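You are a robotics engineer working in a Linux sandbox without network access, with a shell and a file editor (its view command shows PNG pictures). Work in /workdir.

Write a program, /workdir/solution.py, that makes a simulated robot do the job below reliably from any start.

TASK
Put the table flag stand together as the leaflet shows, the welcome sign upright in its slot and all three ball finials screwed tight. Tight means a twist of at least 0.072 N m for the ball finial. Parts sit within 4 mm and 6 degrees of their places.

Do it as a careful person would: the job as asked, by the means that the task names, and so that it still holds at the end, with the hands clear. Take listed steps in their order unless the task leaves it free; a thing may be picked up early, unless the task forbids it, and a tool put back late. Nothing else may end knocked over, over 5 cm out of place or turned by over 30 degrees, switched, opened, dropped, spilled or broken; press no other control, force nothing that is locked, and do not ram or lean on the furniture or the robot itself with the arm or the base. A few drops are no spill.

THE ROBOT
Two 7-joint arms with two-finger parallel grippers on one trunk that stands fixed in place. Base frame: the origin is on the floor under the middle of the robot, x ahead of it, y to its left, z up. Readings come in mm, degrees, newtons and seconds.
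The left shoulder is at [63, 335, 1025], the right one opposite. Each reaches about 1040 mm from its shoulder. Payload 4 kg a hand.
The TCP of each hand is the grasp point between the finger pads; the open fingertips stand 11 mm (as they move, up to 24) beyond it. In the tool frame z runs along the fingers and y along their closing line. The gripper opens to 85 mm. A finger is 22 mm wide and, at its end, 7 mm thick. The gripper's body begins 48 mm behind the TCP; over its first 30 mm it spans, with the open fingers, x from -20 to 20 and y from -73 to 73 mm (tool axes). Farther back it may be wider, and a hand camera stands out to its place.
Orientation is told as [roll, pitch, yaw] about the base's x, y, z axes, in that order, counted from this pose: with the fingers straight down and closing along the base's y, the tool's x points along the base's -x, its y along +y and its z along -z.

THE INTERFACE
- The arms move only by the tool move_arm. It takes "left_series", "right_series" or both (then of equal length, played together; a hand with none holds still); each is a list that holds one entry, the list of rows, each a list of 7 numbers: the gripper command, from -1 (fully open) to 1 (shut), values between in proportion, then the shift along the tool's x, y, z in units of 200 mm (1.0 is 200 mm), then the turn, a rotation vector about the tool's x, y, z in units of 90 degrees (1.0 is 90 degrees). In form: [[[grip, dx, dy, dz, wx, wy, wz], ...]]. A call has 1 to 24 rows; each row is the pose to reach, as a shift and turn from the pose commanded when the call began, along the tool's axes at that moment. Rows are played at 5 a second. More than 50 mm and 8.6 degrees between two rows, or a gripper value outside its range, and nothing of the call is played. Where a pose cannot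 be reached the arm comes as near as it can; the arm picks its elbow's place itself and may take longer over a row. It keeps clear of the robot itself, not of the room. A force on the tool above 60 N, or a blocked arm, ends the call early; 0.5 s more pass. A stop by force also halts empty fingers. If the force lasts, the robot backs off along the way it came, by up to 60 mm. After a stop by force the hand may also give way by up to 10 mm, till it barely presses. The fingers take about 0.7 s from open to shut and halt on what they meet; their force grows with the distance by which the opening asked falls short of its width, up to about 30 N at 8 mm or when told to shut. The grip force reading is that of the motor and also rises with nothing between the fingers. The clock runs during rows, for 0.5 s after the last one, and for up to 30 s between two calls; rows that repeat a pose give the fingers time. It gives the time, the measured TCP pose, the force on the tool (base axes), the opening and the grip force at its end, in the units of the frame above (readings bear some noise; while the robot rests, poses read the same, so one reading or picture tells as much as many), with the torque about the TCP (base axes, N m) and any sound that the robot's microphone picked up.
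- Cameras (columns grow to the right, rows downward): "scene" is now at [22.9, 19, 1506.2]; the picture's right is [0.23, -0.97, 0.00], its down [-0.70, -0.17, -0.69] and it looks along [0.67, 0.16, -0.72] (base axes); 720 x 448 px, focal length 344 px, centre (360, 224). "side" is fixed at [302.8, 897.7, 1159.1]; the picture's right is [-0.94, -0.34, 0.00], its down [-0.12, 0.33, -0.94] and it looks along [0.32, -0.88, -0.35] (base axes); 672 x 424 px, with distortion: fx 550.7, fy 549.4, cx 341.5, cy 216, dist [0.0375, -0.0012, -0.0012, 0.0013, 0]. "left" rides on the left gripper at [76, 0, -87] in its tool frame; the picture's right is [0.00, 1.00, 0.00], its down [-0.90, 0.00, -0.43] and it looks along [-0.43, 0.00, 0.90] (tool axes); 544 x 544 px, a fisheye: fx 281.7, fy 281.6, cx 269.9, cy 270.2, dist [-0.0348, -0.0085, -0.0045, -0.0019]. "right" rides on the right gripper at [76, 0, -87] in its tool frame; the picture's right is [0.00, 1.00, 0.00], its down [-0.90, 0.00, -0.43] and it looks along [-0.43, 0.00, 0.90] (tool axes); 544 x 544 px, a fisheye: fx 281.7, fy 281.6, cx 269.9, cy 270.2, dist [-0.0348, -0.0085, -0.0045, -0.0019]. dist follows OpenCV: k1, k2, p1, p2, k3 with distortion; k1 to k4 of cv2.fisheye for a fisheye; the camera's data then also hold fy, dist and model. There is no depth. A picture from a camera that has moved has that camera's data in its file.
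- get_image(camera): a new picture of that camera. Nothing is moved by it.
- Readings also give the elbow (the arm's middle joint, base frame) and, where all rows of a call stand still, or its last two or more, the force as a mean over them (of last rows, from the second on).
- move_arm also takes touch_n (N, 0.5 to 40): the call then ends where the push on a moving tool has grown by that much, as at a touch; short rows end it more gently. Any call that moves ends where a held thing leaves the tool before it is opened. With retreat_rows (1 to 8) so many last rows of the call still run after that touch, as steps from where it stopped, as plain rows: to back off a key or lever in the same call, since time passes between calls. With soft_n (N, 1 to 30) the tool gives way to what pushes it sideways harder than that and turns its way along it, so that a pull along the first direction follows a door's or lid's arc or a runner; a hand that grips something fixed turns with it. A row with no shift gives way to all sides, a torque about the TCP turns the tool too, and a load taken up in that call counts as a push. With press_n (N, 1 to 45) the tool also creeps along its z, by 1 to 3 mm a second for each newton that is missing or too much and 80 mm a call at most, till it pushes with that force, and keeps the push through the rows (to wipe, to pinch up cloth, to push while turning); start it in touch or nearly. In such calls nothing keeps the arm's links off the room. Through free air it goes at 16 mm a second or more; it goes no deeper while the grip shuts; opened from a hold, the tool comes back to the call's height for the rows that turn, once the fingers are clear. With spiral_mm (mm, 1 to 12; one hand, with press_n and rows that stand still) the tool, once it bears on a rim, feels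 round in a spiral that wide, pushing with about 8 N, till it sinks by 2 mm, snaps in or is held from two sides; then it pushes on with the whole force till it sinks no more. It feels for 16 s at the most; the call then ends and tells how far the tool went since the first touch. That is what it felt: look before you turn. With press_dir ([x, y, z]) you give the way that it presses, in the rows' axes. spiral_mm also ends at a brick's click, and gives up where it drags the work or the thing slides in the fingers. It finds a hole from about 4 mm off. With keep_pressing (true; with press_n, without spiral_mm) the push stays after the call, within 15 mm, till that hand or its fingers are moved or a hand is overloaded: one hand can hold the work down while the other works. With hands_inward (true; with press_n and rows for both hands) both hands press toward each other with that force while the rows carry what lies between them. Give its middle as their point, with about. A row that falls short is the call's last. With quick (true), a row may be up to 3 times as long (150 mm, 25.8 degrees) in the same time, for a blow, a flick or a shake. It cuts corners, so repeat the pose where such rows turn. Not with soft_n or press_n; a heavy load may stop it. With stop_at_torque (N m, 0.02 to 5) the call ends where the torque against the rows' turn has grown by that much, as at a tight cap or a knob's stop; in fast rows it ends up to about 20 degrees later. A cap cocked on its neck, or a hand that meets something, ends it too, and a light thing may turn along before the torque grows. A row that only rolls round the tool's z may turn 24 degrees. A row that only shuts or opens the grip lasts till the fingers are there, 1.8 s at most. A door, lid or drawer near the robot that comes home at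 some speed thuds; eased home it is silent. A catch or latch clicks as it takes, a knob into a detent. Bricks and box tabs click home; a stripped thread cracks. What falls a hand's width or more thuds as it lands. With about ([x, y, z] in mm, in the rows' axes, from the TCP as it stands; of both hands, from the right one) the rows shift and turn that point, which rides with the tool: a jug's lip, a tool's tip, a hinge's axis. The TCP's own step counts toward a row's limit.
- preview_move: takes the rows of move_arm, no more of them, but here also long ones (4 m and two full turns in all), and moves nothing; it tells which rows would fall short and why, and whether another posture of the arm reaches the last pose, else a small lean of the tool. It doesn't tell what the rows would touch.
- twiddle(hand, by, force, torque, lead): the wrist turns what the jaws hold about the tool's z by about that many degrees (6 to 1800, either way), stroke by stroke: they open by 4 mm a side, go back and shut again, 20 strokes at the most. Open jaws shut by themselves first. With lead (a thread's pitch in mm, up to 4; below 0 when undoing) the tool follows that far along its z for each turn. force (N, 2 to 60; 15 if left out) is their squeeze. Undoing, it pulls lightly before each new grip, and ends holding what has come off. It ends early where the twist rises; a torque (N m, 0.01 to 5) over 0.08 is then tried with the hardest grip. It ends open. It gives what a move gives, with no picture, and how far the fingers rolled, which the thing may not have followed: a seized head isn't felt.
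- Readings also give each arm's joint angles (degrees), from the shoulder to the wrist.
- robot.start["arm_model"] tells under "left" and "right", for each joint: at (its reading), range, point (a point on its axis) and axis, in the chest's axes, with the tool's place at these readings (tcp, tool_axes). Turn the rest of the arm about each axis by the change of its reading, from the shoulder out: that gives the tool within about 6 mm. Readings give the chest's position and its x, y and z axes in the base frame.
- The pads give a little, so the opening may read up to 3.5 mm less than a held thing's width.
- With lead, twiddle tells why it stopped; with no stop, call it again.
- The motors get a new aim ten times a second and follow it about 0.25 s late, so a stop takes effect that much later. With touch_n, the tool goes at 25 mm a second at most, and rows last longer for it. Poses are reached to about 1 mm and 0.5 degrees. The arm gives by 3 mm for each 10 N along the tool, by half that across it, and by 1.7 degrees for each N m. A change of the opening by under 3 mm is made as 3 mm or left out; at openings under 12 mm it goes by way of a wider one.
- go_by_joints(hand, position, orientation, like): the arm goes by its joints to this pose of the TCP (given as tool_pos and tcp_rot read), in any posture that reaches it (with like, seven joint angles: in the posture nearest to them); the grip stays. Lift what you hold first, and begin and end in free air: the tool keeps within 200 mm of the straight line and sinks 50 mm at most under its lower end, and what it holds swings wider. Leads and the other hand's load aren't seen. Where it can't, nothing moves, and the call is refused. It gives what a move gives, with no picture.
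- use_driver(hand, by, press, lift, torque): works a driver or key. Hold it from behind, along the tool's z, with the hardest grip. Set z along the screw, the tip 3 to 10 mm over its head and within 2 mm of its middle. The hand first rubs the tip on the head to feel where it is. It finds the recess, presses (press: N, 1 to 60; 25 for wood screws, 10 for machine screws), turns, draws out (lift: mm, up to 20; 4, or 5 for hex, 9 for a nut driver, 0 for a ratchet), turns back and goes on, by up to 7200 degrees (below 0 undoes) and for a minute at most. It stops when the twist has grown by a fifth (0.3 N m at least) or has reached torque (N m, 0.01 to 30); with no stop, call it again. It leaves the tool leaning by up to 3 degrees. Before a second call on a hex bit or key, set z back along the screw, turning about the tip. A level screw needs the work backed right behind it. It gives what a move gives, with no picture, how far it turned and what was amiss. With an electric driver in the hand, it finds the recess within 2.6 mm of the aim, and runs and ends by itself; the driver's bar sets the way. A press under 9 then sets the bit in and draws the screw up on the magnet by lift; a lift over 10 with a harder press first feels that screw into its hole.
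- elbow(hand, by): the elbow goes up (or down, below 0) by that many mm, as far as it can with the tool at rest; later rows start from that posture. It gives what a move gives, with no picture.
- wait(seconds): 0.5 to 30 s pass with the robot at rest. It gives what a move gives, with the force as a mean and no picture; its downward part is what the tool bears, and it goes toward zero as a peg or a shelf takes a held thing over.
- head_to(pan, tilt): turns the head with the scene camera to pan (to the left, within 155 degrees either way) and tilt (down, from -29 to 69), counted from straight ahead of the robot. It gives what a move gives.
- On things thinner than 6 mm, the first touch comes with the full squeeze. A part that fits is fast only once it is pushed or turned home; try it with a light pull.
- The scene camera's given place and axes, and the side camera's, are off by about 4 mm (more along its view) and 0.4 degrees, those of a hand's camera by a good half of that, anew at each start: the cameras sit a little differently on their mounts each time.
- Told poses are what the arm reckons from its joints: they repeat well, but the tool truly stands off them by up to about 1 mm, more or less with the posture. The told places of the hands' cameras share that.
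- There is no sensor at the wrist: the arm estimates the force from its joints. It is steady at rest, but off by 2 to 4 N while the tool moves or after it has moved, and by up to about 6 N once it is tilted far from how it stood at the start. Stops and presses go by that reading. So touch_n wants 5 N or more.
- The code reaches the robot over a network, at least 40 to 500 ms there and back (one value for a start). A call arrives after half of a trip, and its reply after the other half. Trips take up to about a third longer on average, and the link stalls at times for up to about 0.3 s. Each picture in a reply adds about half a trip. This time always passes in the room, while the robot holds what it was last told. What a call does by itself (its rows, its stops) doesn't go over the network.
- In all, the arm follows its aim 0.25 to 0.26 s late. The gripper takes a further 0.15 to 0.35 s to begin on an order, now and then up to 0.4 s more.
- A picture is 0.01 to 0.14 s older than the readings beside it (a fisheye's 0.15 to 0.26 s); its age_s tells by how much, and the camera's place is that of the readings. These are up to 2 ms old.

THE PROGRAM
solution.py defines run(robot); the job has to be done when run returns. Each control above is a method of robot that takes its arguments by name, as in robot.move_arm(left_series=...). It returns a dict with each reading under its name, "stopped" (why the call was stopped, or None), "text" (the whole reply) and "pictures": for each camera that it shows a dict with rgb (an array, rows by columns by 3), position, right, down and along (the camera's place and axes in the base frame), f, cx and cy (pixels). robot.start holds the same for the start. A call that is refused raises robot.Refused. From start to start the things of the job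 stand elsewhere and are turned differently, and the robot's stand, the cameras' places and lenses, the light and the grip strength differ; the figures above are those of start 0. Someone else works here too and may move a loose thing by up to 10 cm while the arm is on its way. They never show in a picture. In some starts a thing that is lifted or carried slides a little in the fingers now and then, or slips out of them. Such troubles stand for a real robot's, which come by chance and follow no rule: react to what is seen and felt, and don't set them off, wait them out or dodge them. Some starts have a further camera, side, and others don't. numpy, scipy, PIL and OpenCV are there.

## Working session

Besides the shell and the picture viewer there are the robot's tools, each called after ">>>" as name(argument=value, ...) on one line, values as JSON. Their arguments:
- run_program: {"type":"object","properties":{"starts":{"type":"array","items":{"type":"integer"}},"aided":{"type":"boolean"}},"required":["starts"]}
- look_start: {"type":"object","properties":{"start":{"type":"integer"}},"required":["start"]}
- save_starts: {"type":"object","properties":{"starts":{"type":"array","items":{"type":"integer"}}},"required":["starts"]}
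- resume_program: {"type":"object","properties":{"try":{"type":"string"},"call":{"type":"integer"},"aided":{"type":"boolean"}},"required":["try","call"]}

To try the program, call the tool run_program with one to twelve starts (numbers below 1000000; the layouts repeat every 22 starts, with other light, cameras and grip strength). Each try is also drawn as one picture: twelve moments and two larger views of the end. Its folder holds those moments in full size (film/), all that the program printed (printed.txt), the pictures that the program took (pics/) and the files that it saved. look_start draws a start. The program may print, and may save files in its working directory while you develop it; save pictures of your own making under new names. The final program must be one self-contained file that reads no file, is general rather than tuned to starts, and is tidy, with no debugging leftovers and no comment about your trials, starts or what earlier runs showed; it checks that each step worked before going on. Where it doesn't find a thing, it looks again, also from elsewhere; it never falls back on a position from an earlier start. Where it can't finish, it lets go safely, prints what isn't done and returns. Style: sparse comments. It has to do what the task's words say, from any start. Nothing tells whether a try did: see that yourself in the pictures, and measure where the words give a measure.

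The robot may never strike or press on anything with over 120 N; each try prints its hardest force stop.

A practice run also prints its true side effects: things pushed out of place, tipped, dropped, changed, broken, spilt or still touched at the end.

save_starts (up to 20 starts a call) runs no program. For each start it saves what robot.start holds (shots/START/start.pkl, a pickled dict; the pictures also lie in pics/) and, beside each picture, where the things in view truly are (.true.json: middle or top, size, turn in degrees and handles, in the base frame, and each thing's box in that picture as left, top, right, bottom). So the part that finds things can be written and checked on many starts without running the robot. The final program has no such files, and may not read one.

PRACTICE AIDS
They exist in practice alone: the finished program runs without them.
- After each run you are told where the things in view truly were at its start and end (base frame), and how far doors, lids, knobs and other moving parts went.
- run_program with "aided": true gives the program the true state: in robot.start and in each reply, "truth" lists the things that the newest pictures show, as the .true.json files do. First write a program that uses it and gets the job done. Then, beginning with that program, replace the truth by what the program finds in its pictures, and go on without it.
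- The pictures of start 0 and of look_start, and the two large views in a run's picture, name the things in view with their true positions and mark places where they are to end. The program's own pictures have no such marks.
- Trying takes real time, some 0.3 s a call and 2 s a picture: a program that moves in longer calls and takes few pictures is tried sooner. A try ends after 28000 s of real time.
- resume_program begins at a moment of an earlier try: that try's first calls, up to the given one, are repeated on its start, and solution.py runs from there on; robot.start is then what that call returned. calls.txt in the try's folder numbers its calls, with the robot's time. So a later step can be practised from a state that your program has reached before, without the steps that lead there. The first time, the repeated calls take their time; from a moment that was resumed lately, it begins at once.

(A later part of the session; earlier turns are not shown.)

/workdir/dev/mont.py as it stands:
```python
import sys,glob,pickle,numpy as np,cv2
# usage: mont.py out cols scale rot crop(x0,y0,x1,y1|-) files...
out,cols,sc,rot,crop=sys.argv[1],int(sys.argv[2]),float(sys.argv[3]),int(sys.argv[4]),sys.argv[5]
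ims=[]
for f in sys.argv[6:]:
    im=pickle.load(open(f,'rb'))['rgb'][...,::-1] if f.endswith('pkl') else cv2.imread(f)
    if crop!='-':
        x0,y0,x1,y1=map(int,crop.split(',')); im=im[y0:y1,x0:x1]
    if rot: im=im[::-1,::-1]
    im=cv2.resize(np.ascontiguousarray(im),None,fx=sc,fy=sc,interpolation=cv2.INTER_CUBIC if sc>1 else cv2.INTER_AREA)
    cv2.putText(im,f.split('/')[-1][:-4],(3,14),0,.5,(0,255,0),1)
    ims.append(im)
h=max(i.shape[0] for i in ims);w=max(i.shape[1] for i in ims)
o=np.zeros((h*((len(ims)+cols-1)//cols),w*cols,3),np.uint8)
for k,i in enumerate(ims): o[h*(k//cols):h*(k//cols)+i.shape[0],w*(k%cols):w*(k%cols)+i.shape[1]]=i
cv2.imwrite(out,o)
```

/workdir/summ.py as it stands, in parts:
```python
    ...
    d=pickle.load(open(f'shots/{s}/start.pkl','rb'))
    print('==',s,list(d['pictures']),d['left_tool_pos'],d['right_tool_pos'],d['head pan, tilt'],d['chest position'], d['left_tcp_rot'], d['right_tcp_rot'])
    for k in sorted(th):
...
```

```bash
cd /workdir; cat > dev/core.py <<'E'
import numpy as np
import cv2
from scipy import ndimage
from scipy.optimize import least_squares
from scipy.spatial.transform import Rotation

HANDS = ("left", "right")
X, Y, Z = np.eye(3)
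DOWN = np.diag([-1.0, 1.0, -1.0])


# ---------------------------------------------------------------- geometry

def vec(*v):
    return np.array(v, float)


def norm(v):
    return float(np.linalg.norm(v))


def unit(v):
    v = np.asarray(v, float)
    return v / (np.linalg.norm(v, axis=-1, keepdims=True) + 1e-12)


def rot(axis, degrees):
    return Rotation.from_rotvec(unit(axis) * np.radians(degrees)).as_matrix()


def rotvec(R):
    return Rotation.from_matrix(R).as_rotvec(degrees=True)


def from_rotvec(w):
    return Rotation.from_rotvec(np.array(w, float), degrees=True).as_matrix()


def angle(a, b):
    return float(np.degrees(np.arccos(np.clip(unit(a) @ unit(b), -1, 1))))


def heading(v):
    return float(np.degrees(np.arctan2(v[1], v[0])))


def level(degrees):
    return vec(np.cos(np.radians(degrees)), np.sin(np.radians(degrees)), 0)


def wrap(degrees):
    return (degrees + 180) % 360 - 180


def frame(z, x):
    z = unit(z)
    x = unit(x - (x @ z) * z)
    return np.column_stack([x, np.cross(z, x), z])


def pose(p=(0, 0, 0), R=np.eye(3)):
    T = np.eye(4)
    T[:3, :3], T[:3, 3] = R, p
    return T


def inv(T):
    return pose(-T[:3, :3].T @ T[:3, 3], T[:3, :3].T)


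def apply(T, points):
    return np.asarray(points, float) @ T[:3, :3].T + T[:3, 3]


def shifted(T, d):
    return pose(T[:3, 3] + d, T[:3, :3])


def turned(T, R, about):
    return pose(about + R @ (T[:3, 3] - about), R @ T[:3, :3])


def blend(A, B, t):
    w = rotvec(A[:3, :3].T @ B[:3, :3])
    return pose(A[:3, 3] + t * (B[:3, 3] - A[:3, 3]), A[:3, :3] @ from_rotvec(t * w))


def gap(A, B):
    return norm(A[:3, 3] - B[:3, 3]), norm(rotvec(A[:3, :3].T @ B[:3, :3]))


def tool_down(camera_heading, lean=0.0, lean_heading=None):
    """Tool axes with the fingers down; a lean swings them toward lean_heading."""
    R = frame(-Z, level(camera_heading))
    way = level(camera_heading if lean_heading is None else lean_heading)
    return rot(np.cross(way, Z), lean) @ R


# -------------------------------------------------------------- kinematics

def spin(axis, q):
    K = np.cross(np.eye(3), axis)
    q = np.radians(q)[:, None, None]
    return np.eye(3) + np.sin(q) * K + (1 - np.cos(q)) * (K @ K)


class Chain:
    def __init__(self, model, chest):
        P, A = np.array(model["point"], float), unit(model["axis"])
        tcp, axes = np.array(model["tcp"], float), np.array(model["tool_axes"], float)
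        for i, q in enumerate(model["at"]):
            R = rot(A[i], -q)
            P[i + 1:] = (P[i + 1:] - P[i]) @ R.T + P[i]
            A[i + 1:] = A[i + 1:] @ R.T
            tcp, axes = R @ (tcp - P[i]) + P[i], axes @ R.T
        self.points, self.axes = P + chest, np.round(A)
        self.tcp, self.tool = tcp + chest, np.round(axes.T)
        self.low, self.high = np.array(model["range"], float).T
        self.sign = self.axes.sum(1)
        self.shoulder = vec(*self.points[0, :2], self.points[1, 2])
        self.upper, self.fore, self.hand = np.diff([*self.points[1::2, 2], self.tcp[2]])

    def forward(self, q):
        n = len(q)
        R, p = np.tile(np.eye(3), (n, 1, 1)), np.tile(self.points[0], (n, 1))
        joints, axes = np.empty((n, 7, 3)), np.empty((n, 7, 3))
        for i, link in enumerate(np.diff([*self.points, self.tcp], axis=0)):
            joints[:, i], axes[:, i] = p, R @ self.axes[i]
            R = R @ spin(self.axes[i], q[:, i])
            p = p + R @ link
        return p, R @ self.tool, joints, axes

    def refine(self, q, T, rounds=6):
        for i in range(rounds + 1):
            p, R, joints, axes = self.forward(q)
            turn = 0.5 * np.cross(R, T[..., :3, :3], axis=-2).sum(-1)
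            err = np.concatenate([T[..., :3, 3] - p, 300 * turn], 1)
            if i < rounds:
                J = np.concatenate([np.cross(axes, p[:, None] - joints), 300 * axes], 2)
                step = J @ np.linalg.solve(J.transpose(0, 2, 1) @ J + 30 * np.eye(6), err[..., None])
                q = np.clip(q + np.clip(np.degrees(step[..., 0]), -15, 15), self.low, self.high)
        return q, np.linalg.norm(err, axis=1)

    def margin(self, q):
        return np.minimum(q - self.low, self.high - q).min(-1)

    def postures(self, T):
        """Joint angles that reach T, over the elbow's swing and both wrist branches."""
        reach = T[:3, 3] - self.hand * T[:3, 2] - self.shoulder
        d = norm(reach)
        if not 330 < d < self.upper + self.fore - 4:
            return np.empty((0, 7))
        F = frame(reach, Z)
        along = (d * d + self.upper ** 2 - self.fore ** 2) / (2 * d)
        swing = np.radians(np.arange(-100, 101, 10.0))[:, None]
        elbow = along * F[:, 2] + np.sqrt(self.upper ** 2 - along ** 2) * (
            np.cos(swing) * F[:, 0] + np.sin(swing) * F[:, 1])
        q, R = [], np.eye(3)
        for link in (elbow, reach - elbow, np.tile(T[:3, 2], (len(elbow), 1))):
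            v = unit((link[:, None] @ R)[:, 0])
            q += [np.degrees(np.arctan2(v[:, 1], v[:, 0])), np.degrees(np.arccos(v[:, 2]))]
            R = R @ spin(Z, q[-2]) @ spin(Y, q[-1])
        x = (T[:3, :3] @ self.tool.T)[:, 0] @ R
        q = np.column_stack(q + [np.degrees(np.arctan2(x[:, 1], x[:, 0]))])
        q = wrap(np.vstack([q, q * [1, 1, 1, 1, 1, -1, 1] + [0, 0, 0, 0, 180, 0, 180]]) * self.sign)
        q = q[self.margin(q) > 0]
        if len(q):
            q, err = self.refine(q, T, 4)
            q = q[(err < 1) & (self.margin(q) > 3)]
        return q
E
cat > dev/util.py <<'E'
import pickle,glob,sys,numpy as np,cv2
np.set_printoptions(precision=2,suppress=True,linewidth=170)
def project(p,P):
    P=np.asarray(P,float); d=P-p['position']
    x,y,z=d@p['right'],d@p['down'],d@p['along']
    if p.get('model')=='fisheye':
        r=np.hypot(x,y)+1e-9; t=np.arctan2(r,z); k=p['dist']; t2=t*t
        s=t*(1+t2*(k[0]+t2*(k[1]+t2*(k[2]+t2*k[3]))))/r
        return np.stack([p['f']*s*x+p['cx'],p['fy']*s*y+p['cy']],-1)
    return np.stack([p['f']*x/z+p['cx'],p.get('fy',p['f'])*y/z+p['cy']],-1)
def rect(p,o,ex,ey,w,h,res=10,grid=5,gamma=1):
    # plane through o; ex to the right, ey up
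    o,ex,ey=map(lambda v:np.array(v,float),(o,ex,ey))
    u,v=np.meshgrid(np.arange(-w/2,w/2,1/res),-np.arange(-h/2,h/2,1/res))
    uv=project(p,o+u[...,None]*ex+v[...,None]*ey).astype(np.float32)
    im=cv2.remap(np.ascontiguousarray(p['rgb'][...,::-1]),uv[...,0],uv[...,1],cv2.INTER_CUBIC)
    im=(255*(im/255.)**gamma).astype(np.uint8)
    if grid:
        for a in np.arange(-(w//2//grid)*grid,w/2,grid):
            for b in np.arange(-(h//2//grid)*grid,h/2,grid):
                cv2.circle(im,(int((a+w/2)*res),int((h/2-b)*res)),2 if (a==0 or b==0) else 1,(0,255,0),-1)
        for a in np.arange(-(w//2//10)*10,w/2,10): cv2.putText(im,str(int(a)),(int((a+w/2)*res)-8,im.shape[0]-4),0,.4,(255,255,0),1)
        for b in np.arange(-(h//2//10)*10,h/2,10): cv2.putText(im,str(int(b)),(2,int((h/2-b)*res)+4),0,.4,(255,255,0),1)
    return im
def load(pat): return pickle.load(open(sorted(glob.glob(pat))[0],'rb'))
def tile(ims,cols,out):
    h=max(i.shape[0] for i in ims);w=max(i.shape[1] for i in ims)
    o=np.zeros((h*((len(ims)+cols-1)//cols),w*cols,3),np.uint8)
    for k,i in enumerate(ims): o[h*(k//cols):h*(k//cols)+i.shape[0],w*(k%cols):w*(k%cols)+i.shape[1]]=i
    cv2.imwrite(out,o)
E
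cat > dev/exp.py <<'E'

import pickle
np.set_printoptions(precision=2,suppress=True,linewidth=170)
CAM=vec(76,0,-87); LOOK=unit(vec(-.43,0,.903))
class B:
    def __init__(s,robot):
        s.r=robot; s.last=robot.start; s.n=0
        s.g={h:(-1 if robot.start[h+'_opening']>80 else 1) for h in HANDS}
        s.ch={h:Chain(ARM[h],vec(0,0,1025)) for h in HANDS}
        s.cmd={h:s.T(h) for h in HANDS}
    def T(s,h): return pose(s.last[h+'_tool_pos'],Rotation.from_euler('xyz',s.last[h+'_tcp_rot'],degrees=True).as_matrix()@DOWN)
    def q(s,h): return np.array(s.last[h+'_joint angles'])
    def rep(s,h,tag=''):
        r=s.last; print(tag,h,r['clock'],'p',r[h+'_tool_pos'],r[h+'_tcp_rot'],'F',r[h+'_wrist_force'],'T',r[h+'_torque'],'open',r[h+'_opening'],r[h+'_finger_force'])
    def call(s,name,show=False,**k):
        r=getattr(s.r,name)(**k)
        if 'left_tool_pos' in r: s.last=r
        ex={a:b for a,b in r.items() if a not in ('text','pictures','truth','clock','taken') and not a.startswith(('left_','right_','chest','head')) and 'allow a turn' not in a and b is not None}
        if show: print(name,r['text'])
        elif ex: print('  !',name,ex)
        return r
    def go(s,h,T,g=None,step=40,astep=8,hold=0,show=False,**k):
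        if g is not None: s.g[h]=g
        while True:
            A=s.cmd[h]; D=inv(A)@T; d=D[:3,3]; w=rotvec(D[:3,:3])
            n=max(1,int(np.ceil(max(norm(d)/step,norm(w)/astep))))
            m=min(n+hold,24)
            rows=[[float(x) for x in (s.g[h],*(d*min(i,n)/n/200),*(w*min(i,n)/n/90))] for i in range(1,m+1)]
            r=s.call('move_arm',show=show,**{h+'_series':[rows]},**k)
            s.cmd[h]=blend(A,T,min(m,n)/n)
            if r['stopped'] or gap(s.cmd[h],s.T(h))[0]>3 or 'press_n' in k or 'soft_n' in k: s.cmd[h]=s.T(h)
            if n<=24 or r['stopped']: return r
    def rel(s,h,d,**k): return s.go(h,shifted(s.cmd[h],vec(*d)),**k)
    def grip(s,h,w,**k):
        return s.go(h,s.cmd[h],g=float(np.clip(1-2*w/85,-1,1)),**k)
    def jump(s,h,T,also=()):
        c=s.ch[h]; q=c.postures(T)
        if not len(q): print('NO IK',T[:3,3]); return None
        el=c.forward(q)[2][:,3]
        sc=np.minimum(c.margin(q),25)*2+el[:,2]*.1-np.abs(q-s.q(h)).sum(1)*.05
        q=q[np.argmax(sc)]
        r=s.call('go_by_joints',hand=h,position=T[:3,3].tolist(),orientation=Rotation.from_matrix(T[:3,:3]@DOWN).as_euler('xyz',degrees=True).tolist(),like=q.tolist())
        s.cmd[h]=T
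        if gap(T,s.T(h))[0]>2: print('jump off',gap(T,s.T(h))); s.cmd[h]=s.T(h)
        return r
    def snap(s,cam,name=None):
        r=s.call('get_image',camera=cam)
        p=r['pictures'][cam]
        d=dict(p); d['state']={k:v for k,v in s.last.items() if k not in('pictures','text')}; d['truth']=r.get('truth'); d['T']={h:s.T(h) for h in HANDS}
        pickle.dump(d,open(f'snap_{s.n:03d}_{name or cam}.pkl','wb')); s.n+=1
        s.truth=r.get('truth')
        return p
    def tell(s,*names):
        for t in s.truth or []:
            if any(n in t['name'] for n in names): print('   truth',t['name'],t['centre'],t['yaw'],t['tilt'],t['foot_top_z'])
def view(target,dist,R,off=0):
    look=rot(Y,off)@LOOK
    return pose(np.array(target,float)-R@(CAM+dist*look),R)
E
python3 - <<'E'
import pickle
m=pickle.load(open('/workdir/shots/0/start.pkl','rb'))['arm_model']
open('/workdir/dev/exp.py','a').write('ARM='+repr(m)+'\n')
E
cat > /tmp/t.py <<'E'
exec(open('dev/core.py').read()); exec(open('dev/exp.py').read())
import time
for h in HANDS:
    c=Chain(ARM[h],vec(0,0,1025)); q=np.array([ARM[h]['at']]); p,R,_,_=c.forward(q); print(p,R.ravel(),c.upper,c.fore,c.hand)
    t=time.time(); print(c.postures(pose(p[0],R[0]))[::3]); print(time.time()-t)
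c=Chain(ARM['left'],vec(0,0,1025))
for z in (770,820,880,950,1000):
    for lean in (0,10,20,45,90):
        ok=[x for x in range(300,1100,5) if len(c.postures(pose((x,330,z),tool_down(0,lean))))]
        print(z,lean,min(ok)-60,max(ok)-60,len(ok)*5)
E
python3 /tmp/t.py
```

```text
[[ 509.72  405.1  1048.92]] [-1. -0.  0. -0.  1.  0. -0.  0. -1.] 420.75991508274114 314.2678442428596 309.499997469841
[[ -46.38   61.44 -110.15   79.16   63.44  112.78  136.59]
 [ -50.17   45.8   -87.23   79.05   46.05   95.65  149.95]
 [ -43.19   30.23  -56.47   79.31   25.01   83.51  167.65]
 [  17.96   23.26   41.96   81.73  -15.49   80.86 -155.89]
 [  34.74   37.15   81.47   82.3   -36.67   91.01 -136.17]
 [  34.08   54.04  106.46   82.29  -54.62  107.8  -120.7 ]
 [ -49.68   51.09  -95.27   79.11 -127.88 -100.89  -35.04]
 [ -47.35   35.22  -68.47   79.16 -147.47  -86.88  -18.87]
 [ -24.36   22.24  -22.29   79.98 -171.58  -79.39    2.02]
 [  31.91   31.86   70.72   82.1   150.08  -86.78   37.54]
 [  35.34   48.49   98.82   82.19  130.91 -101.74   54.6 ]]
0.0031435489654541016
[[ 455.28  -66.8  1076.8 ]] [-1.  0. -0.  0.  1.  0.  0.  0. -1.] 420.73744336321215 314.33288020829104 309.5001777336679
[[  73.93   52.44  104.98   74.06  -55.35  111.4  -168.05]
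 [  57.18   24.82   38.64   73.4   -15.26   86.86  159.62]
 [  21.03   24.07  -20.2    71.81    8.09   85.49  139.74]
 [  -0.13   35.51  -65.47   70.92   31.9    92.17  120.75]
 [  -3.05   49.98  -93.63   70.79   52.24  104.88  105.78]
 [  74.93   47.32   96.89   73.99  130.64 -105.79    7.59]
 [  70.61   32.25   67.31   73.86  150.45  -92.15   -8.16]
 [  21.1    24.06  -20.21   71.82 -171.91  -85.48  -40.35]
 [  -0.1    35.48  -65.48   70.98 -148.13  -92.15  -59.33]
 [  -3.05   49.95  -93.65   70.88 -127.8  -104.85  -74.32]]
0.0028252601623535156
770 0 330 725 400
770 10 380 780 405
770 20 435 835 405
770 45 550 945 400
770 90 520 990 475
820 0 315 720 410
820 10 370 775 410
820 20 425 830 410
820 45 550 945 400
820 90 570 1010 445
880 0 290 710 425
880 10 345 765 425
880 20 405 820 420
880 45 545 945 405
880 90 610 1025 420
950 0 240 690 455
950 10 295 745 455
950 20 360 800 445
950 45 520 935 420
950 90 635 1035 405
1000 0 240 670 435
1000 10 240 725 490
1000 20 305 785 485
1000 45 490 920 435
1000 90 640 1035 400
```

```bash
cd /workdir; cat dev/core.py dev/exp.py > solution.py; cat >> solution.py <<'E'
def run(robot):
    b=B(robot); L,R='left','right'
    b.go(R,pose((455,-250,1076),DOWN))
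    b.jump(L,pose((700,181,1000),tool_down(0,20)))
    b.go(L,view((750,181,770),190,tool_down(0,22))); b.snap(L,'base'); b.rep(L)
    b.go(L,pose((725,181,810),tool_down(0,22))); b.snap(L,'base'); b.rep(L)
    b.go(L,pose((745,181,803),tool_down(0,10))); b.snap(L,'base'); b.rep(L)
    b.go(L,pose((700,181,1000),tool_down(0,0)))
    b.go(L,pose((585,360,1000),tool_down(0,0)))
    b.go(L,pose((585,360,860),tool_down(0,0))); b.snap(L,'mast')
    b.grip(L,0); b.rep(L,'grip'); b.snap(L,'mast')
    for i in range(4):
        b.rel(L,(0,0,3),hold=2); b.rep(L,'lift')
    b.rel(L,(0,0,100)); b.rep(L,'lift'); b.snap(L,'mastheld'); b.tell('mast')
    b.go(L,pose((450,100,1000),tool_down(0,0)))
    Rr=tool_down(90,64.5)
    b.jump(R,view((450,100,900),220,Rr))
    b.go(R,view((450,100,900),130,Rr)); b.snap(R,'mastfoot'); b.rep(R)
    b.go(R,view((450,100,945),150,Rr)); b.snap(R,'mastmid'); b.rep(R)
    b.go(R,view((450,100,900),220,Rr))
    b.go(L,pose((585,360,960),tool_down(0,0)))
    b.go(L,pose((585,360,890),tool_down(0,0)))
    b.go(L,pose((585,360,858),tool_down(0,0)),touch_n=6); b.rep(L,'back')
    b.grip(L,85); b.rel(L,(0,0,100)); b.snap(L,'x'); b.tell('mast')
    b.jump(L,pose((500,360,960),tool_down(0,45)))
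    b.go(L,view((585,360,875),120,tool_down(0,64.5))); b.snap(L,'masttop'); b.rep(L)
    b.go(L,pose((500,360,990),tool_down(0,45)))
    b.jump(L,pose((650,181,950),tool_down(0,0)))
    # base
    b.go(L,pose((769,180,830),tool_down(86)))
    b.go(L,pose((769,180,776),tool_down(86))); b.snap(L,'basegrip')
    b.grip(L,0); b.rep(L,'basegrip')
    for i in range(3):
        b.rel(L,(0,0,3),hold=2); b.rep(L,'lift')
    b.snap(L,'baselift'); b.tell('base')
E
```

```text
(no output)
```

>>> run_program(starts=[0], aided=true)

```text
start 0: the program ran to its end; ended at 72 s after 45 calls; force stops 0; side effects: flags base is still touched; picture: runs/004_start0/film.png
truly, at the start (base frame, mm): flag stand base middle [752.0, 181.0, 755.0], turned -94.0 degrees; short mast middle [585.0, 360.0, 816.0], turned 0.0 degrees; pink flag middle [557.0, 260.0, 767.0], turned 175.0 degrees; tall mast middle [725.0, 360.0, 833.0], turned 0.0 degrees; red flag middle [637.0, -78.0, 755.0], turned 66.0 degrees; short mast middle [655.0, 360.0, 816.0], turned 0.0 degrees; white flag middle [782.0, 5.0, 767.0], turned -96.0 degrees; welcome sign middle [628.0, 130.0, 766.0], turned -122.0 degrees; ball finial middle [532.0, 214.0, 749.0], turned -94.0 degrees; ball finial middle [636.0, 435.0, 749.0], turned -5.0 degrees; ball finial middle [544.0, 155.0, 749.0], turned -127.0 degrees; mast holder middle [655.0, 360.0, 754.0], turned -90.0 degrees; flag holder middle [694.0, -45.0, 761.0], turned -96.0 degrees; sign holder middle [628.0, 130.0, 748.0], turned -122.0 degrees
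truly, at the end (base frame, mm): flag stand base middle [754.0, 182.0, 755.0], turned -94.0 degrees; short mast middle [586.0, 360.0, 816.0], turned 0.0 degrees; pink flag middle [557.0, 260.0, 767.0], turned 175.0 degrees; tall mast middle [725.0, 360.0, 833.0], turned 0.0 degrees; red flag middle [637.0, -78.0, 755.0], turned 66.0 degrees; short mast middle [655.0, 360.0, 816.0], turned 0.0 degrees; white flag middle [782.0, 5.0, 767.0], turned -96.0 degrees; welcome sign middle [628.0, 130.0, 766.0], turned -122.0 degrees; ball finial middle [532.0, 214.0, 749.0], turned -94.0 degrees; ball finial middle [636.0, 435.0, 749.0], turned -5.0 degrees; ball finial middle [544.0, 155.0, 749.0], turned -127.0 degrees; sign holder middle [628.0, 130.0, 748.0], turned -122.0 degrees; mast holder middle [655.0, 360.0, 754.0], turned -90.0 degrees; leaflet middle [964.0, 70.0, 873.0], turned -97.0 degrees; flag holder middle [694.0, -45.0, 761.0], turned -96.0 degrees
6.8 28.7
lift left 25.9 p [585.1, 359.6, 866.4] [0.0, -0.1, -180.0] F [1.9, -0.2, 0.6] T [-0.05, 0.2, -0.21] open 6.8 29.0
lift left 27.1 p [584.9, 359.6, 869.4] [0.0, -0.1, -180.0] F [0.0, 1.0, -0.1] T [-0.22, -0.12, -0.11] open 6.8 29.2
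lift left 28.4 p [585.6, 360.0, 872.7] [0.0, -0.1, -180.0] F [-1.5, 1.3, 0.3] T [-0.25, -0.38, -0.13] open 6.8 29.1
lift left 29.6 p [585.0, 359.9, 972.2] [0.0, -0.2, -180.0] F [-0.6, 0.5, -1.0] T [-0.05, -0.21, 0.0] open 6.8 29.4
   truth short mast [585.0, 360.0, 928.0] 0.0 0 [859.0, 996.0]
   truth tall mast [725.0, 360.0, 833.0] 0.0 0 [747.0, 919.0]
   truth short mast [655.0, 360.0, 816.0] 0.0 0 [747.0, 884.0]
   truth mast holder [655.0, 360.0, 754.0] -90.0 0 [740.0, 768.0]
 right 38.5 p [449.9, 64.1, 894.3] [0.3, 64.6, -89.8] F [1.1, -0.7, 0.2] T [-0.13, 0.19, -0.06] open 85.1 0.3
 right 39.8 p [450.0, 51.1, 955.3] [0.4, 64.5, -89.8] F [0.3, -0.8, -0.1] T [-0.02, 0.19, -0.16] open 85.1 0.1
  ! move_arm {'stopped': "stopped in row 1 (left hand): the force on the tool changed by as much as was asked; the commanded pose now lies on the row's line, as far along as the tool got", 'stopped in row 1 (left hand)': "the force on the tool changed by as much as was asked; the commanded pose now lies on the row's line, as far along as the tool got"}
back left 46.6 p [585.2, 359.9, 860.6] [0.0, 0.2, 180.0] F [0.0, -0.1, 3.5] T [-0.03, -0.08, 0.05] open 6.8 29.3
   truth short mast [586.0, 360.0, 816.0] 0.0 0 [747.0, 884.0]
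   truth tall mast [725.0, 360.0, 833.0] 0.0 0 [747.0, 919.0]
   truth short mast [655.0, 360.0, 816.0] 0.0 0 [747.0, 884.0]
   truth mast holder [655.0, 360.0, 754.0] -90.0 0 [740.0, 768.0]
NO IK [500. 360. 960.]
  ! move_arm {'left hand out of reach, approached as far as the arm can': 'row 9 (row 9: joint 4 at its end (1 is at the shoulder); short by 10.0 mm and 6.0 degrees)'}
 left 53.9 p [558.5, 359.9, 871.6] [-0.1, 58.0, 180.0] F [-0.8, 1.2, 2.8] T [-0.22, 0.24, 0.04] open 85.1 0.1
basegrip left 68.1 p [766.2, 180.1, 776.8] [-0.4, 0.0, -94.0] F [-8.1, 2.9, 5.5] T [-0.14, 0.04, -0.06] open 46.9 29.8
lift left 69.3 p [766.8, 180.0, 776.9] [-0.4, 0.1, -93.9] F [-2.6, 2.4, -1.3] T [-0.38, 0.17, 0.11] open 46.9 29.6
lift left 70.6 p [768.1, 179.8, 777.2] [-0.3, 0.1, -93.9] F [0.1, 0.1, -6.1] T [0.03, -0.05, 0.0] open 46.9 29.8
lift left 71.8 p [767.4, 180.4, 776.8] [-0.4, 0.2, -93.9] F [0.0, -1.5, -5.1] T [0.21, -0.08, 0.03] open 46.9 29.7
   truth flag stand base [754.0, 182.0, 755.0] -94.0 0 [740.0, 770.0]
```

```bash
cd /workdir; R=runs/004_start0; head -c 1500 $R/printed.txt; cat $R/calls.txt | tail -22; ls $R; python3 dev/mont.py /tmp/a.png 4 1.2 1 80,60,464,444 $R/snap*
```

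```text
 left 11.6 p [723.8, 180.3, 851.0] [0.0, 22.0, -180.0] F [0.3, 1.8, 4.1] T [-0.29, 0.24, 0.09] open 85.1 0.1
 left 12.9 p [725.2, 181.4, 810.7] [0.0, 22.0, -179.9] F [-1.3, 1.3, 2.4] T [-0.33, -0.09, 0.04] open 85.1 0.1
 left 14.1 p [744.9, 181.4, 802.8] [0.0, 9.9, 180.0] F [-1.3, 1.9, 2.0] T [-0.42, -0.32, -0.01] open 85.1 0.1
grip left 23.3 p [585.0, 359.7, 860.5] [0.0, -0.1, 180.0] F [-1.0, 0.3, 1.2] T [-0.17, -0.23, -0.02] open 6.8 29.1
lift left 24.7 p [585.0, 359.5, 863.6] [0.0, -0.1, -180.0] F [0.4, 0.8, 0.1] T [-0.19, -0.04, -0.01] open 6.8 28.7
lift left 25.9 p [585.1, 359.6, 866.4] [0.0, -0.1, -180.0] F [1.9, -0.2, 0.6] T [-0.05, 0.2, -0.21] open 6.8 29.0
lift left 27.1 p [584.9, 359.6, 869.4] [0.0, -0.1, -180.0] F [0.0, 1.0, -0.1] T [-0.22, -0.12, -0.11] open 6.8 29.2
lift left 28.4 p [585.6, 360.0, 872.7] [0.0, -0.1, -180.0] F [-1.5, 1.3, 0.3] T [-0.25, -0.38, -0.13] open 6.8 29.1
lift left 29.6 p [585.0, 359.9, 972.2] [0.0, -0.2, -180.0] F [-0.6, 0.5, -1.0] T [-0.05, -0.21, 0.0] open 6.8 29.4
   truth short mast [585.0, 360.0, 928.0] 0.0 0 [859.0, 996.0]
   truth tall mast [725.0, 360.0, 833.0] 0.0 0 [747.0, 919.0]
   truth short mast [655.0, 360.0, 816.0] 0.0 0 [747.0, 884.0]
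   truth mast holder [655.0, 360.0, 754.0] -90.0 0 [740.0, 768.0]
 right 38.5 p [449.9, 64.1, 894.3] [0.3, 64.6, -89.8] F [1.1, -0.7, 0.2] T [-0.13, 0.19, -0.06] open 85.1 0.3
 right 39.8 p [450.0, 51.1, 955.3] [0.4, 64.5, -89.8] F [0.3, -0.8, -0.1] T [-0.02, 0.19, -0.16] open 85.1 0.1
  ! 24 38.6 s get_image
25 39.8 s move_arm
26 40.0 s get_image
27 41.0 s move_arm
28 43.3 s move_arm
29 44.4 s move_arm
30 46.6 s move_arm
31 48.2 s move_arm
32 50.2 s move_arm
33 50.4 s get_image
34 53.9 s move_arm
35 54.0 s get_image
36 55.9 s move_arm
37 61.0 s go_by_joints
38 64.6 s move_arm
39 65.8 s move_arm
40 65.9 s get_image
41 68.1 s move_arm
42 69.3 s move_arm
43 70.6 s move_arm
44 71.8 s move_arm
45 71.9 s get_image
calls.txt
film
film.png
pics
printed.txt
snap_000_base.pkl
snap_001_base.pkl
snap_002_base.pkl
snap_003_mast.pkl
snap_004_mast.pkl
snap_005_mastheld.pkl
snap_006_mastfoot.pkl
snap_007_mastmid.pkl
snap_008_x.pkl
snap_009_masttop.pkl
snap_010_basegrip.pkl
snap_011_baselift.pkl
solution.py
```

View /tmp/a.png

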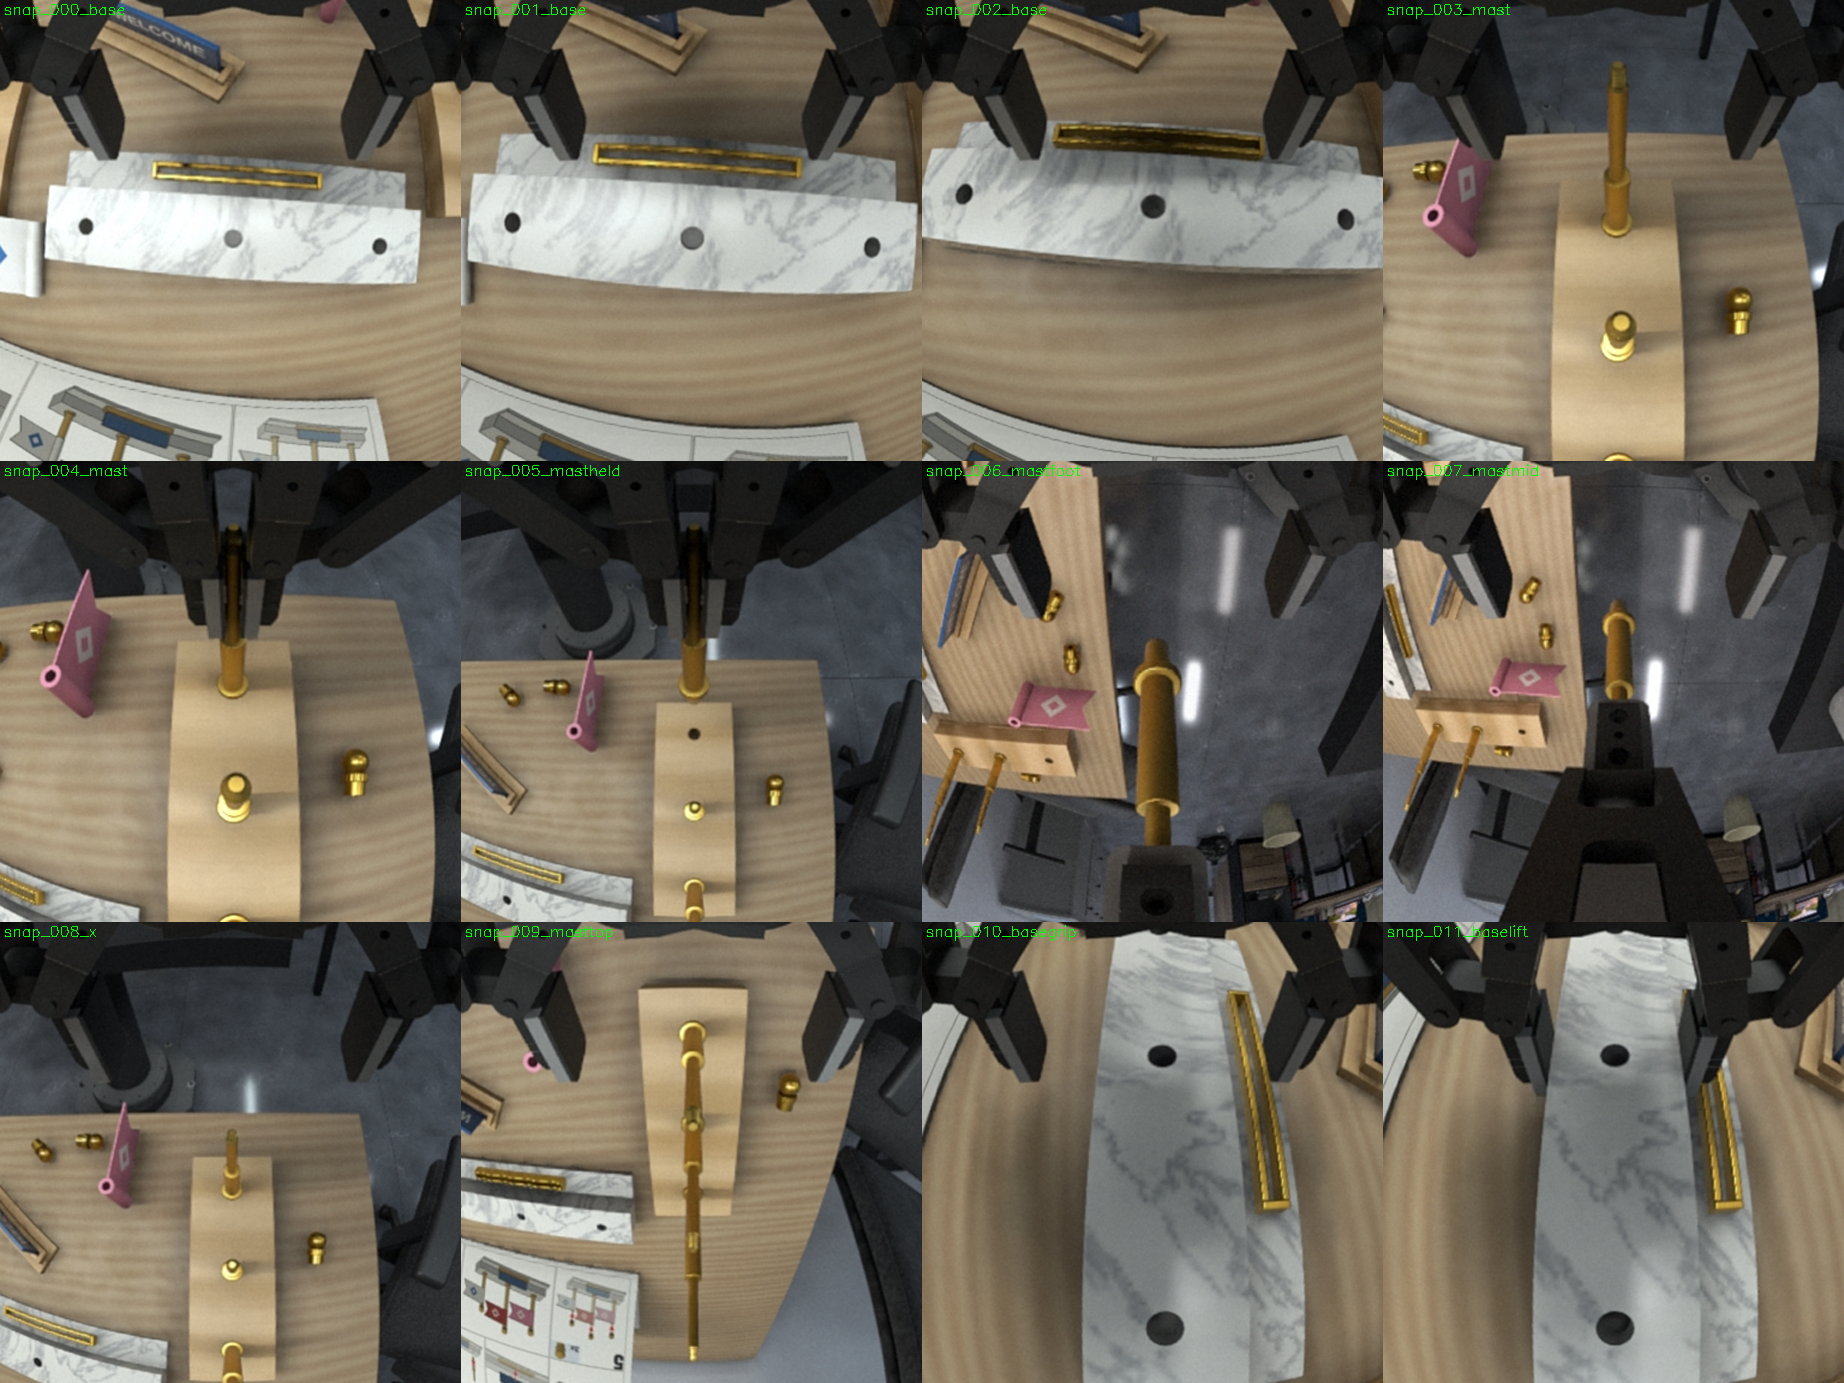

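```bash
cd /workdir; cat > /tmp/t.py <<'E'
exec(open('dev/core.py').read()); exec(open('dev/util.py').read())
R='runs/004_start0/'
ex=level(-94);ey=level(-4)
a=rect(load(R+'snap_001*'),(752,181,770),ex,ey,260,90,6)
b=rect(load(R+'snap_001*'),(752,181,760),ex,ey,260,90,6)
c=rect(load('runs/003_start0/snap_006*'),(752,181,760),ex,ey,260,90,6)
tile([a,b,c],1,'/tmp/a.png')
a=rect(load(R+'snap_006*'),(450,100,925),X,Z,40,90,12,gamma=.7)
b=rect(load(R+'snap_003*'),(585,360,830),Y,Z,40,130,9,gamma=.7)
c=rect(load(R+'snap_009*'),(585,360,830),Y,Z,40,130,9,gamma=.7)
d=rect(load('runs/003_start0/snap_013*'),(585,360,830),Y,Z,40,130,9,gamma=.7)
tile([a,b,c,d],4,'/tmp/b.png')
E
python3 /tmp/t.py
```

```text
(no output)
```

View /tmp/a.png

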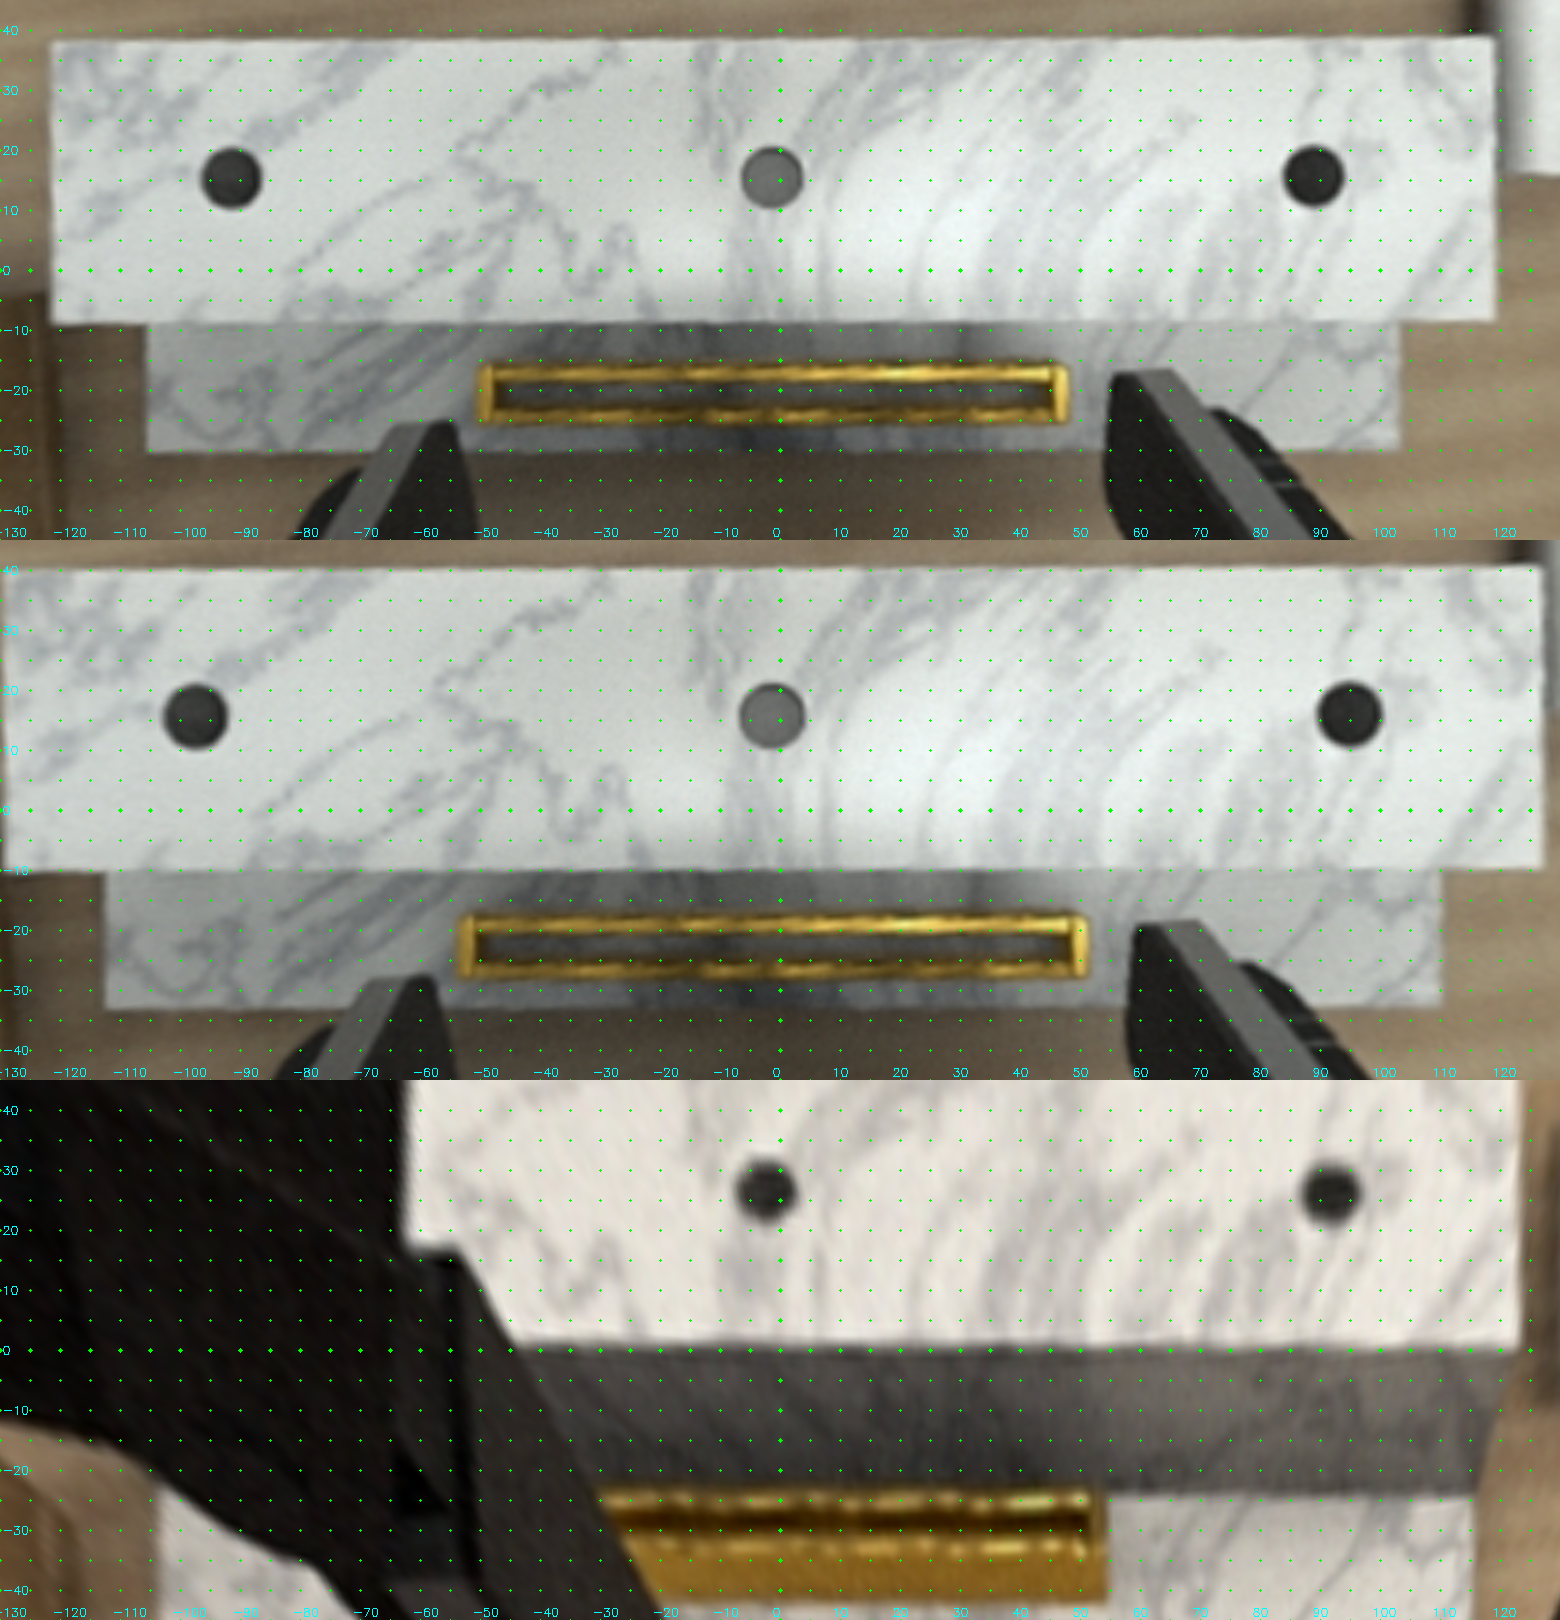

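View /tmp/b.png

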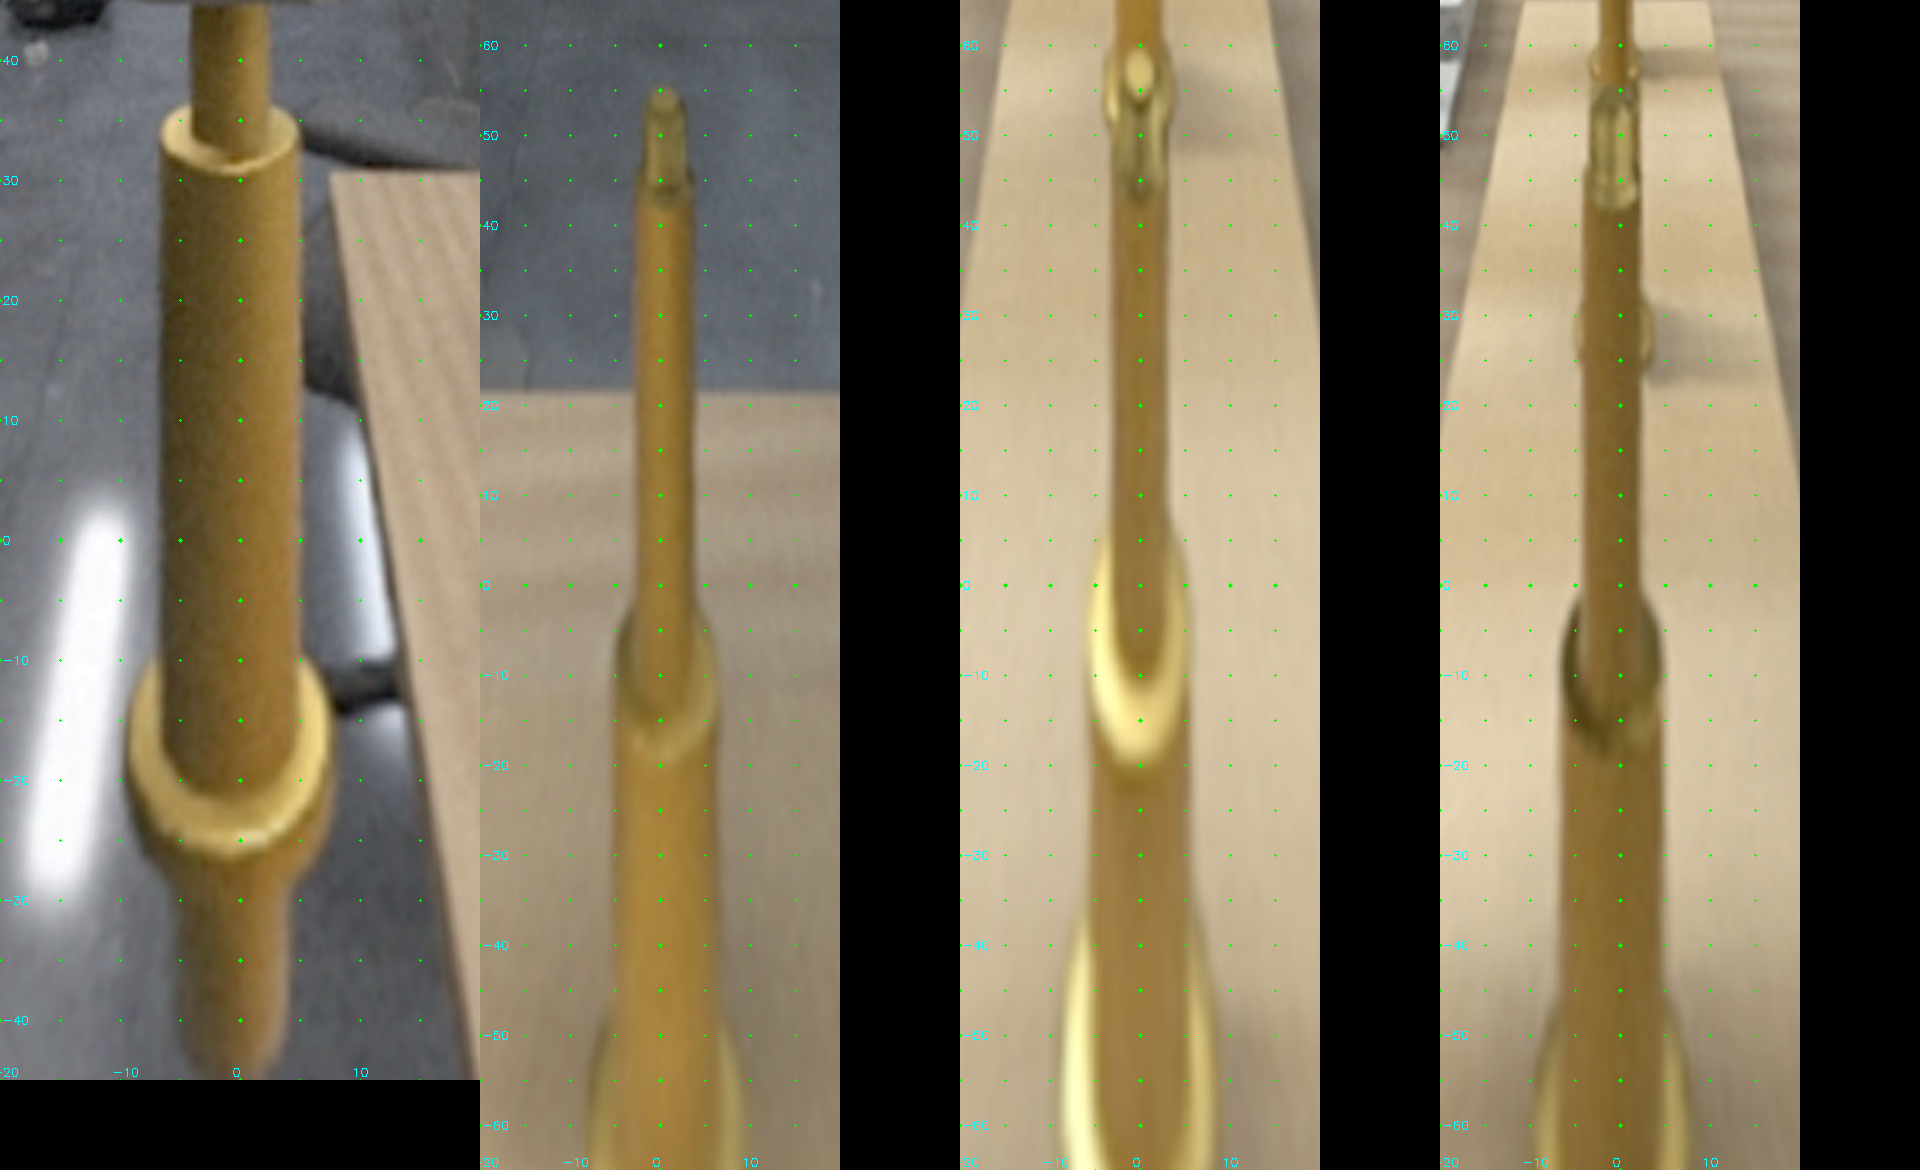

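```bash
cd /workdir; cat dev/core.py dev/exp.py > solution.py; cat >> solution.py <<'E'
def run(robot):
    b=B(robot); L,R='left','right'
    b.go(R,pose((455,-250,1076),DOWN))
    BT=pose((712,164,740),rot(Z,-95))
    # sign
    b.jump(L,pose((592,196,950),tool_down(-87)))
    b.grip(L,30)
    b.go(L,pose((592,196,792),tool_down(-87))); b.snap(L,'sign')
    b.grip(L,0); b.rep(L,'grip')
    b.rel(L,(0,0,60)); b.snap(L,'signheld'); b.tell('sign')
    s=apply(BT,(0,-24,0))
    b.go(L,pose((s[0],s[1],850),tool_down(-95)))
    b.go(L,pose((s[0],s[1],808),tool_down(-95))); b.snap(L,'signover'); b.tell('sign')
    b.go(L,pose((s[0],s[1],785),tool_down(-95)),touch_n=6); b.rep(L,'touch')
    b.go(L,b.cmd[L],hold=3,press_n=15,spiral_mm=3); b.rep(L,'spiral'); b.snap(L,'signin'); b.tell('sign','base')
    b.grip(L,25); b.rel(L,(0,0,60)); b.snap(L,'signin'); b.tell('sign','base')
    # mast
    b.go(L,pose((640,200,980),tool_down(-60)))
    b.go(L,pose((672,410,960),tool_down(0)),g=0)
    b.go(L,pose((672,410,855),tool_down(0))); b.grip(L,0); b.rep(L,'grip')
    b.rel(L,(0,0,60)); b.snap(L,'mast')
    s=apply(BT,(-90,14.5,0))
    b.go(L,pose((s[0],s[1],915),tool_down(0)))
    b.go(L,pose((s[0],s[1],883),tool_down(0))); b.snap(L,'mastover'); b.tell('mast')
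    b.go(L,pose((s[0],s[1],850),tool_down(0)),touch_n=6); b.rep(L,'touch')
    b.go(L,b.cmd[L],hold=3,press_n=10,spiral_mm=3); b.rep(L,'spiral'); b.snap(L,'mastin'); b.tell('mast','base')
    b.go(L,b.cmd[L],hold=8,press_n=20); b.rep(L,'press');
    b.go(L,b.cmd[L],hold=8,press_n=35); b.rep(L,'press'); b.snap(L,'mastin'); b.tell('mast','base')
    for i in range(6):
        b.rel(L,(0,0,3),hold=2); b.rep(L,'pull')
    b.snap(L,'mastin'); b.tell('mast','base')
E
```

```text
(no output)
```

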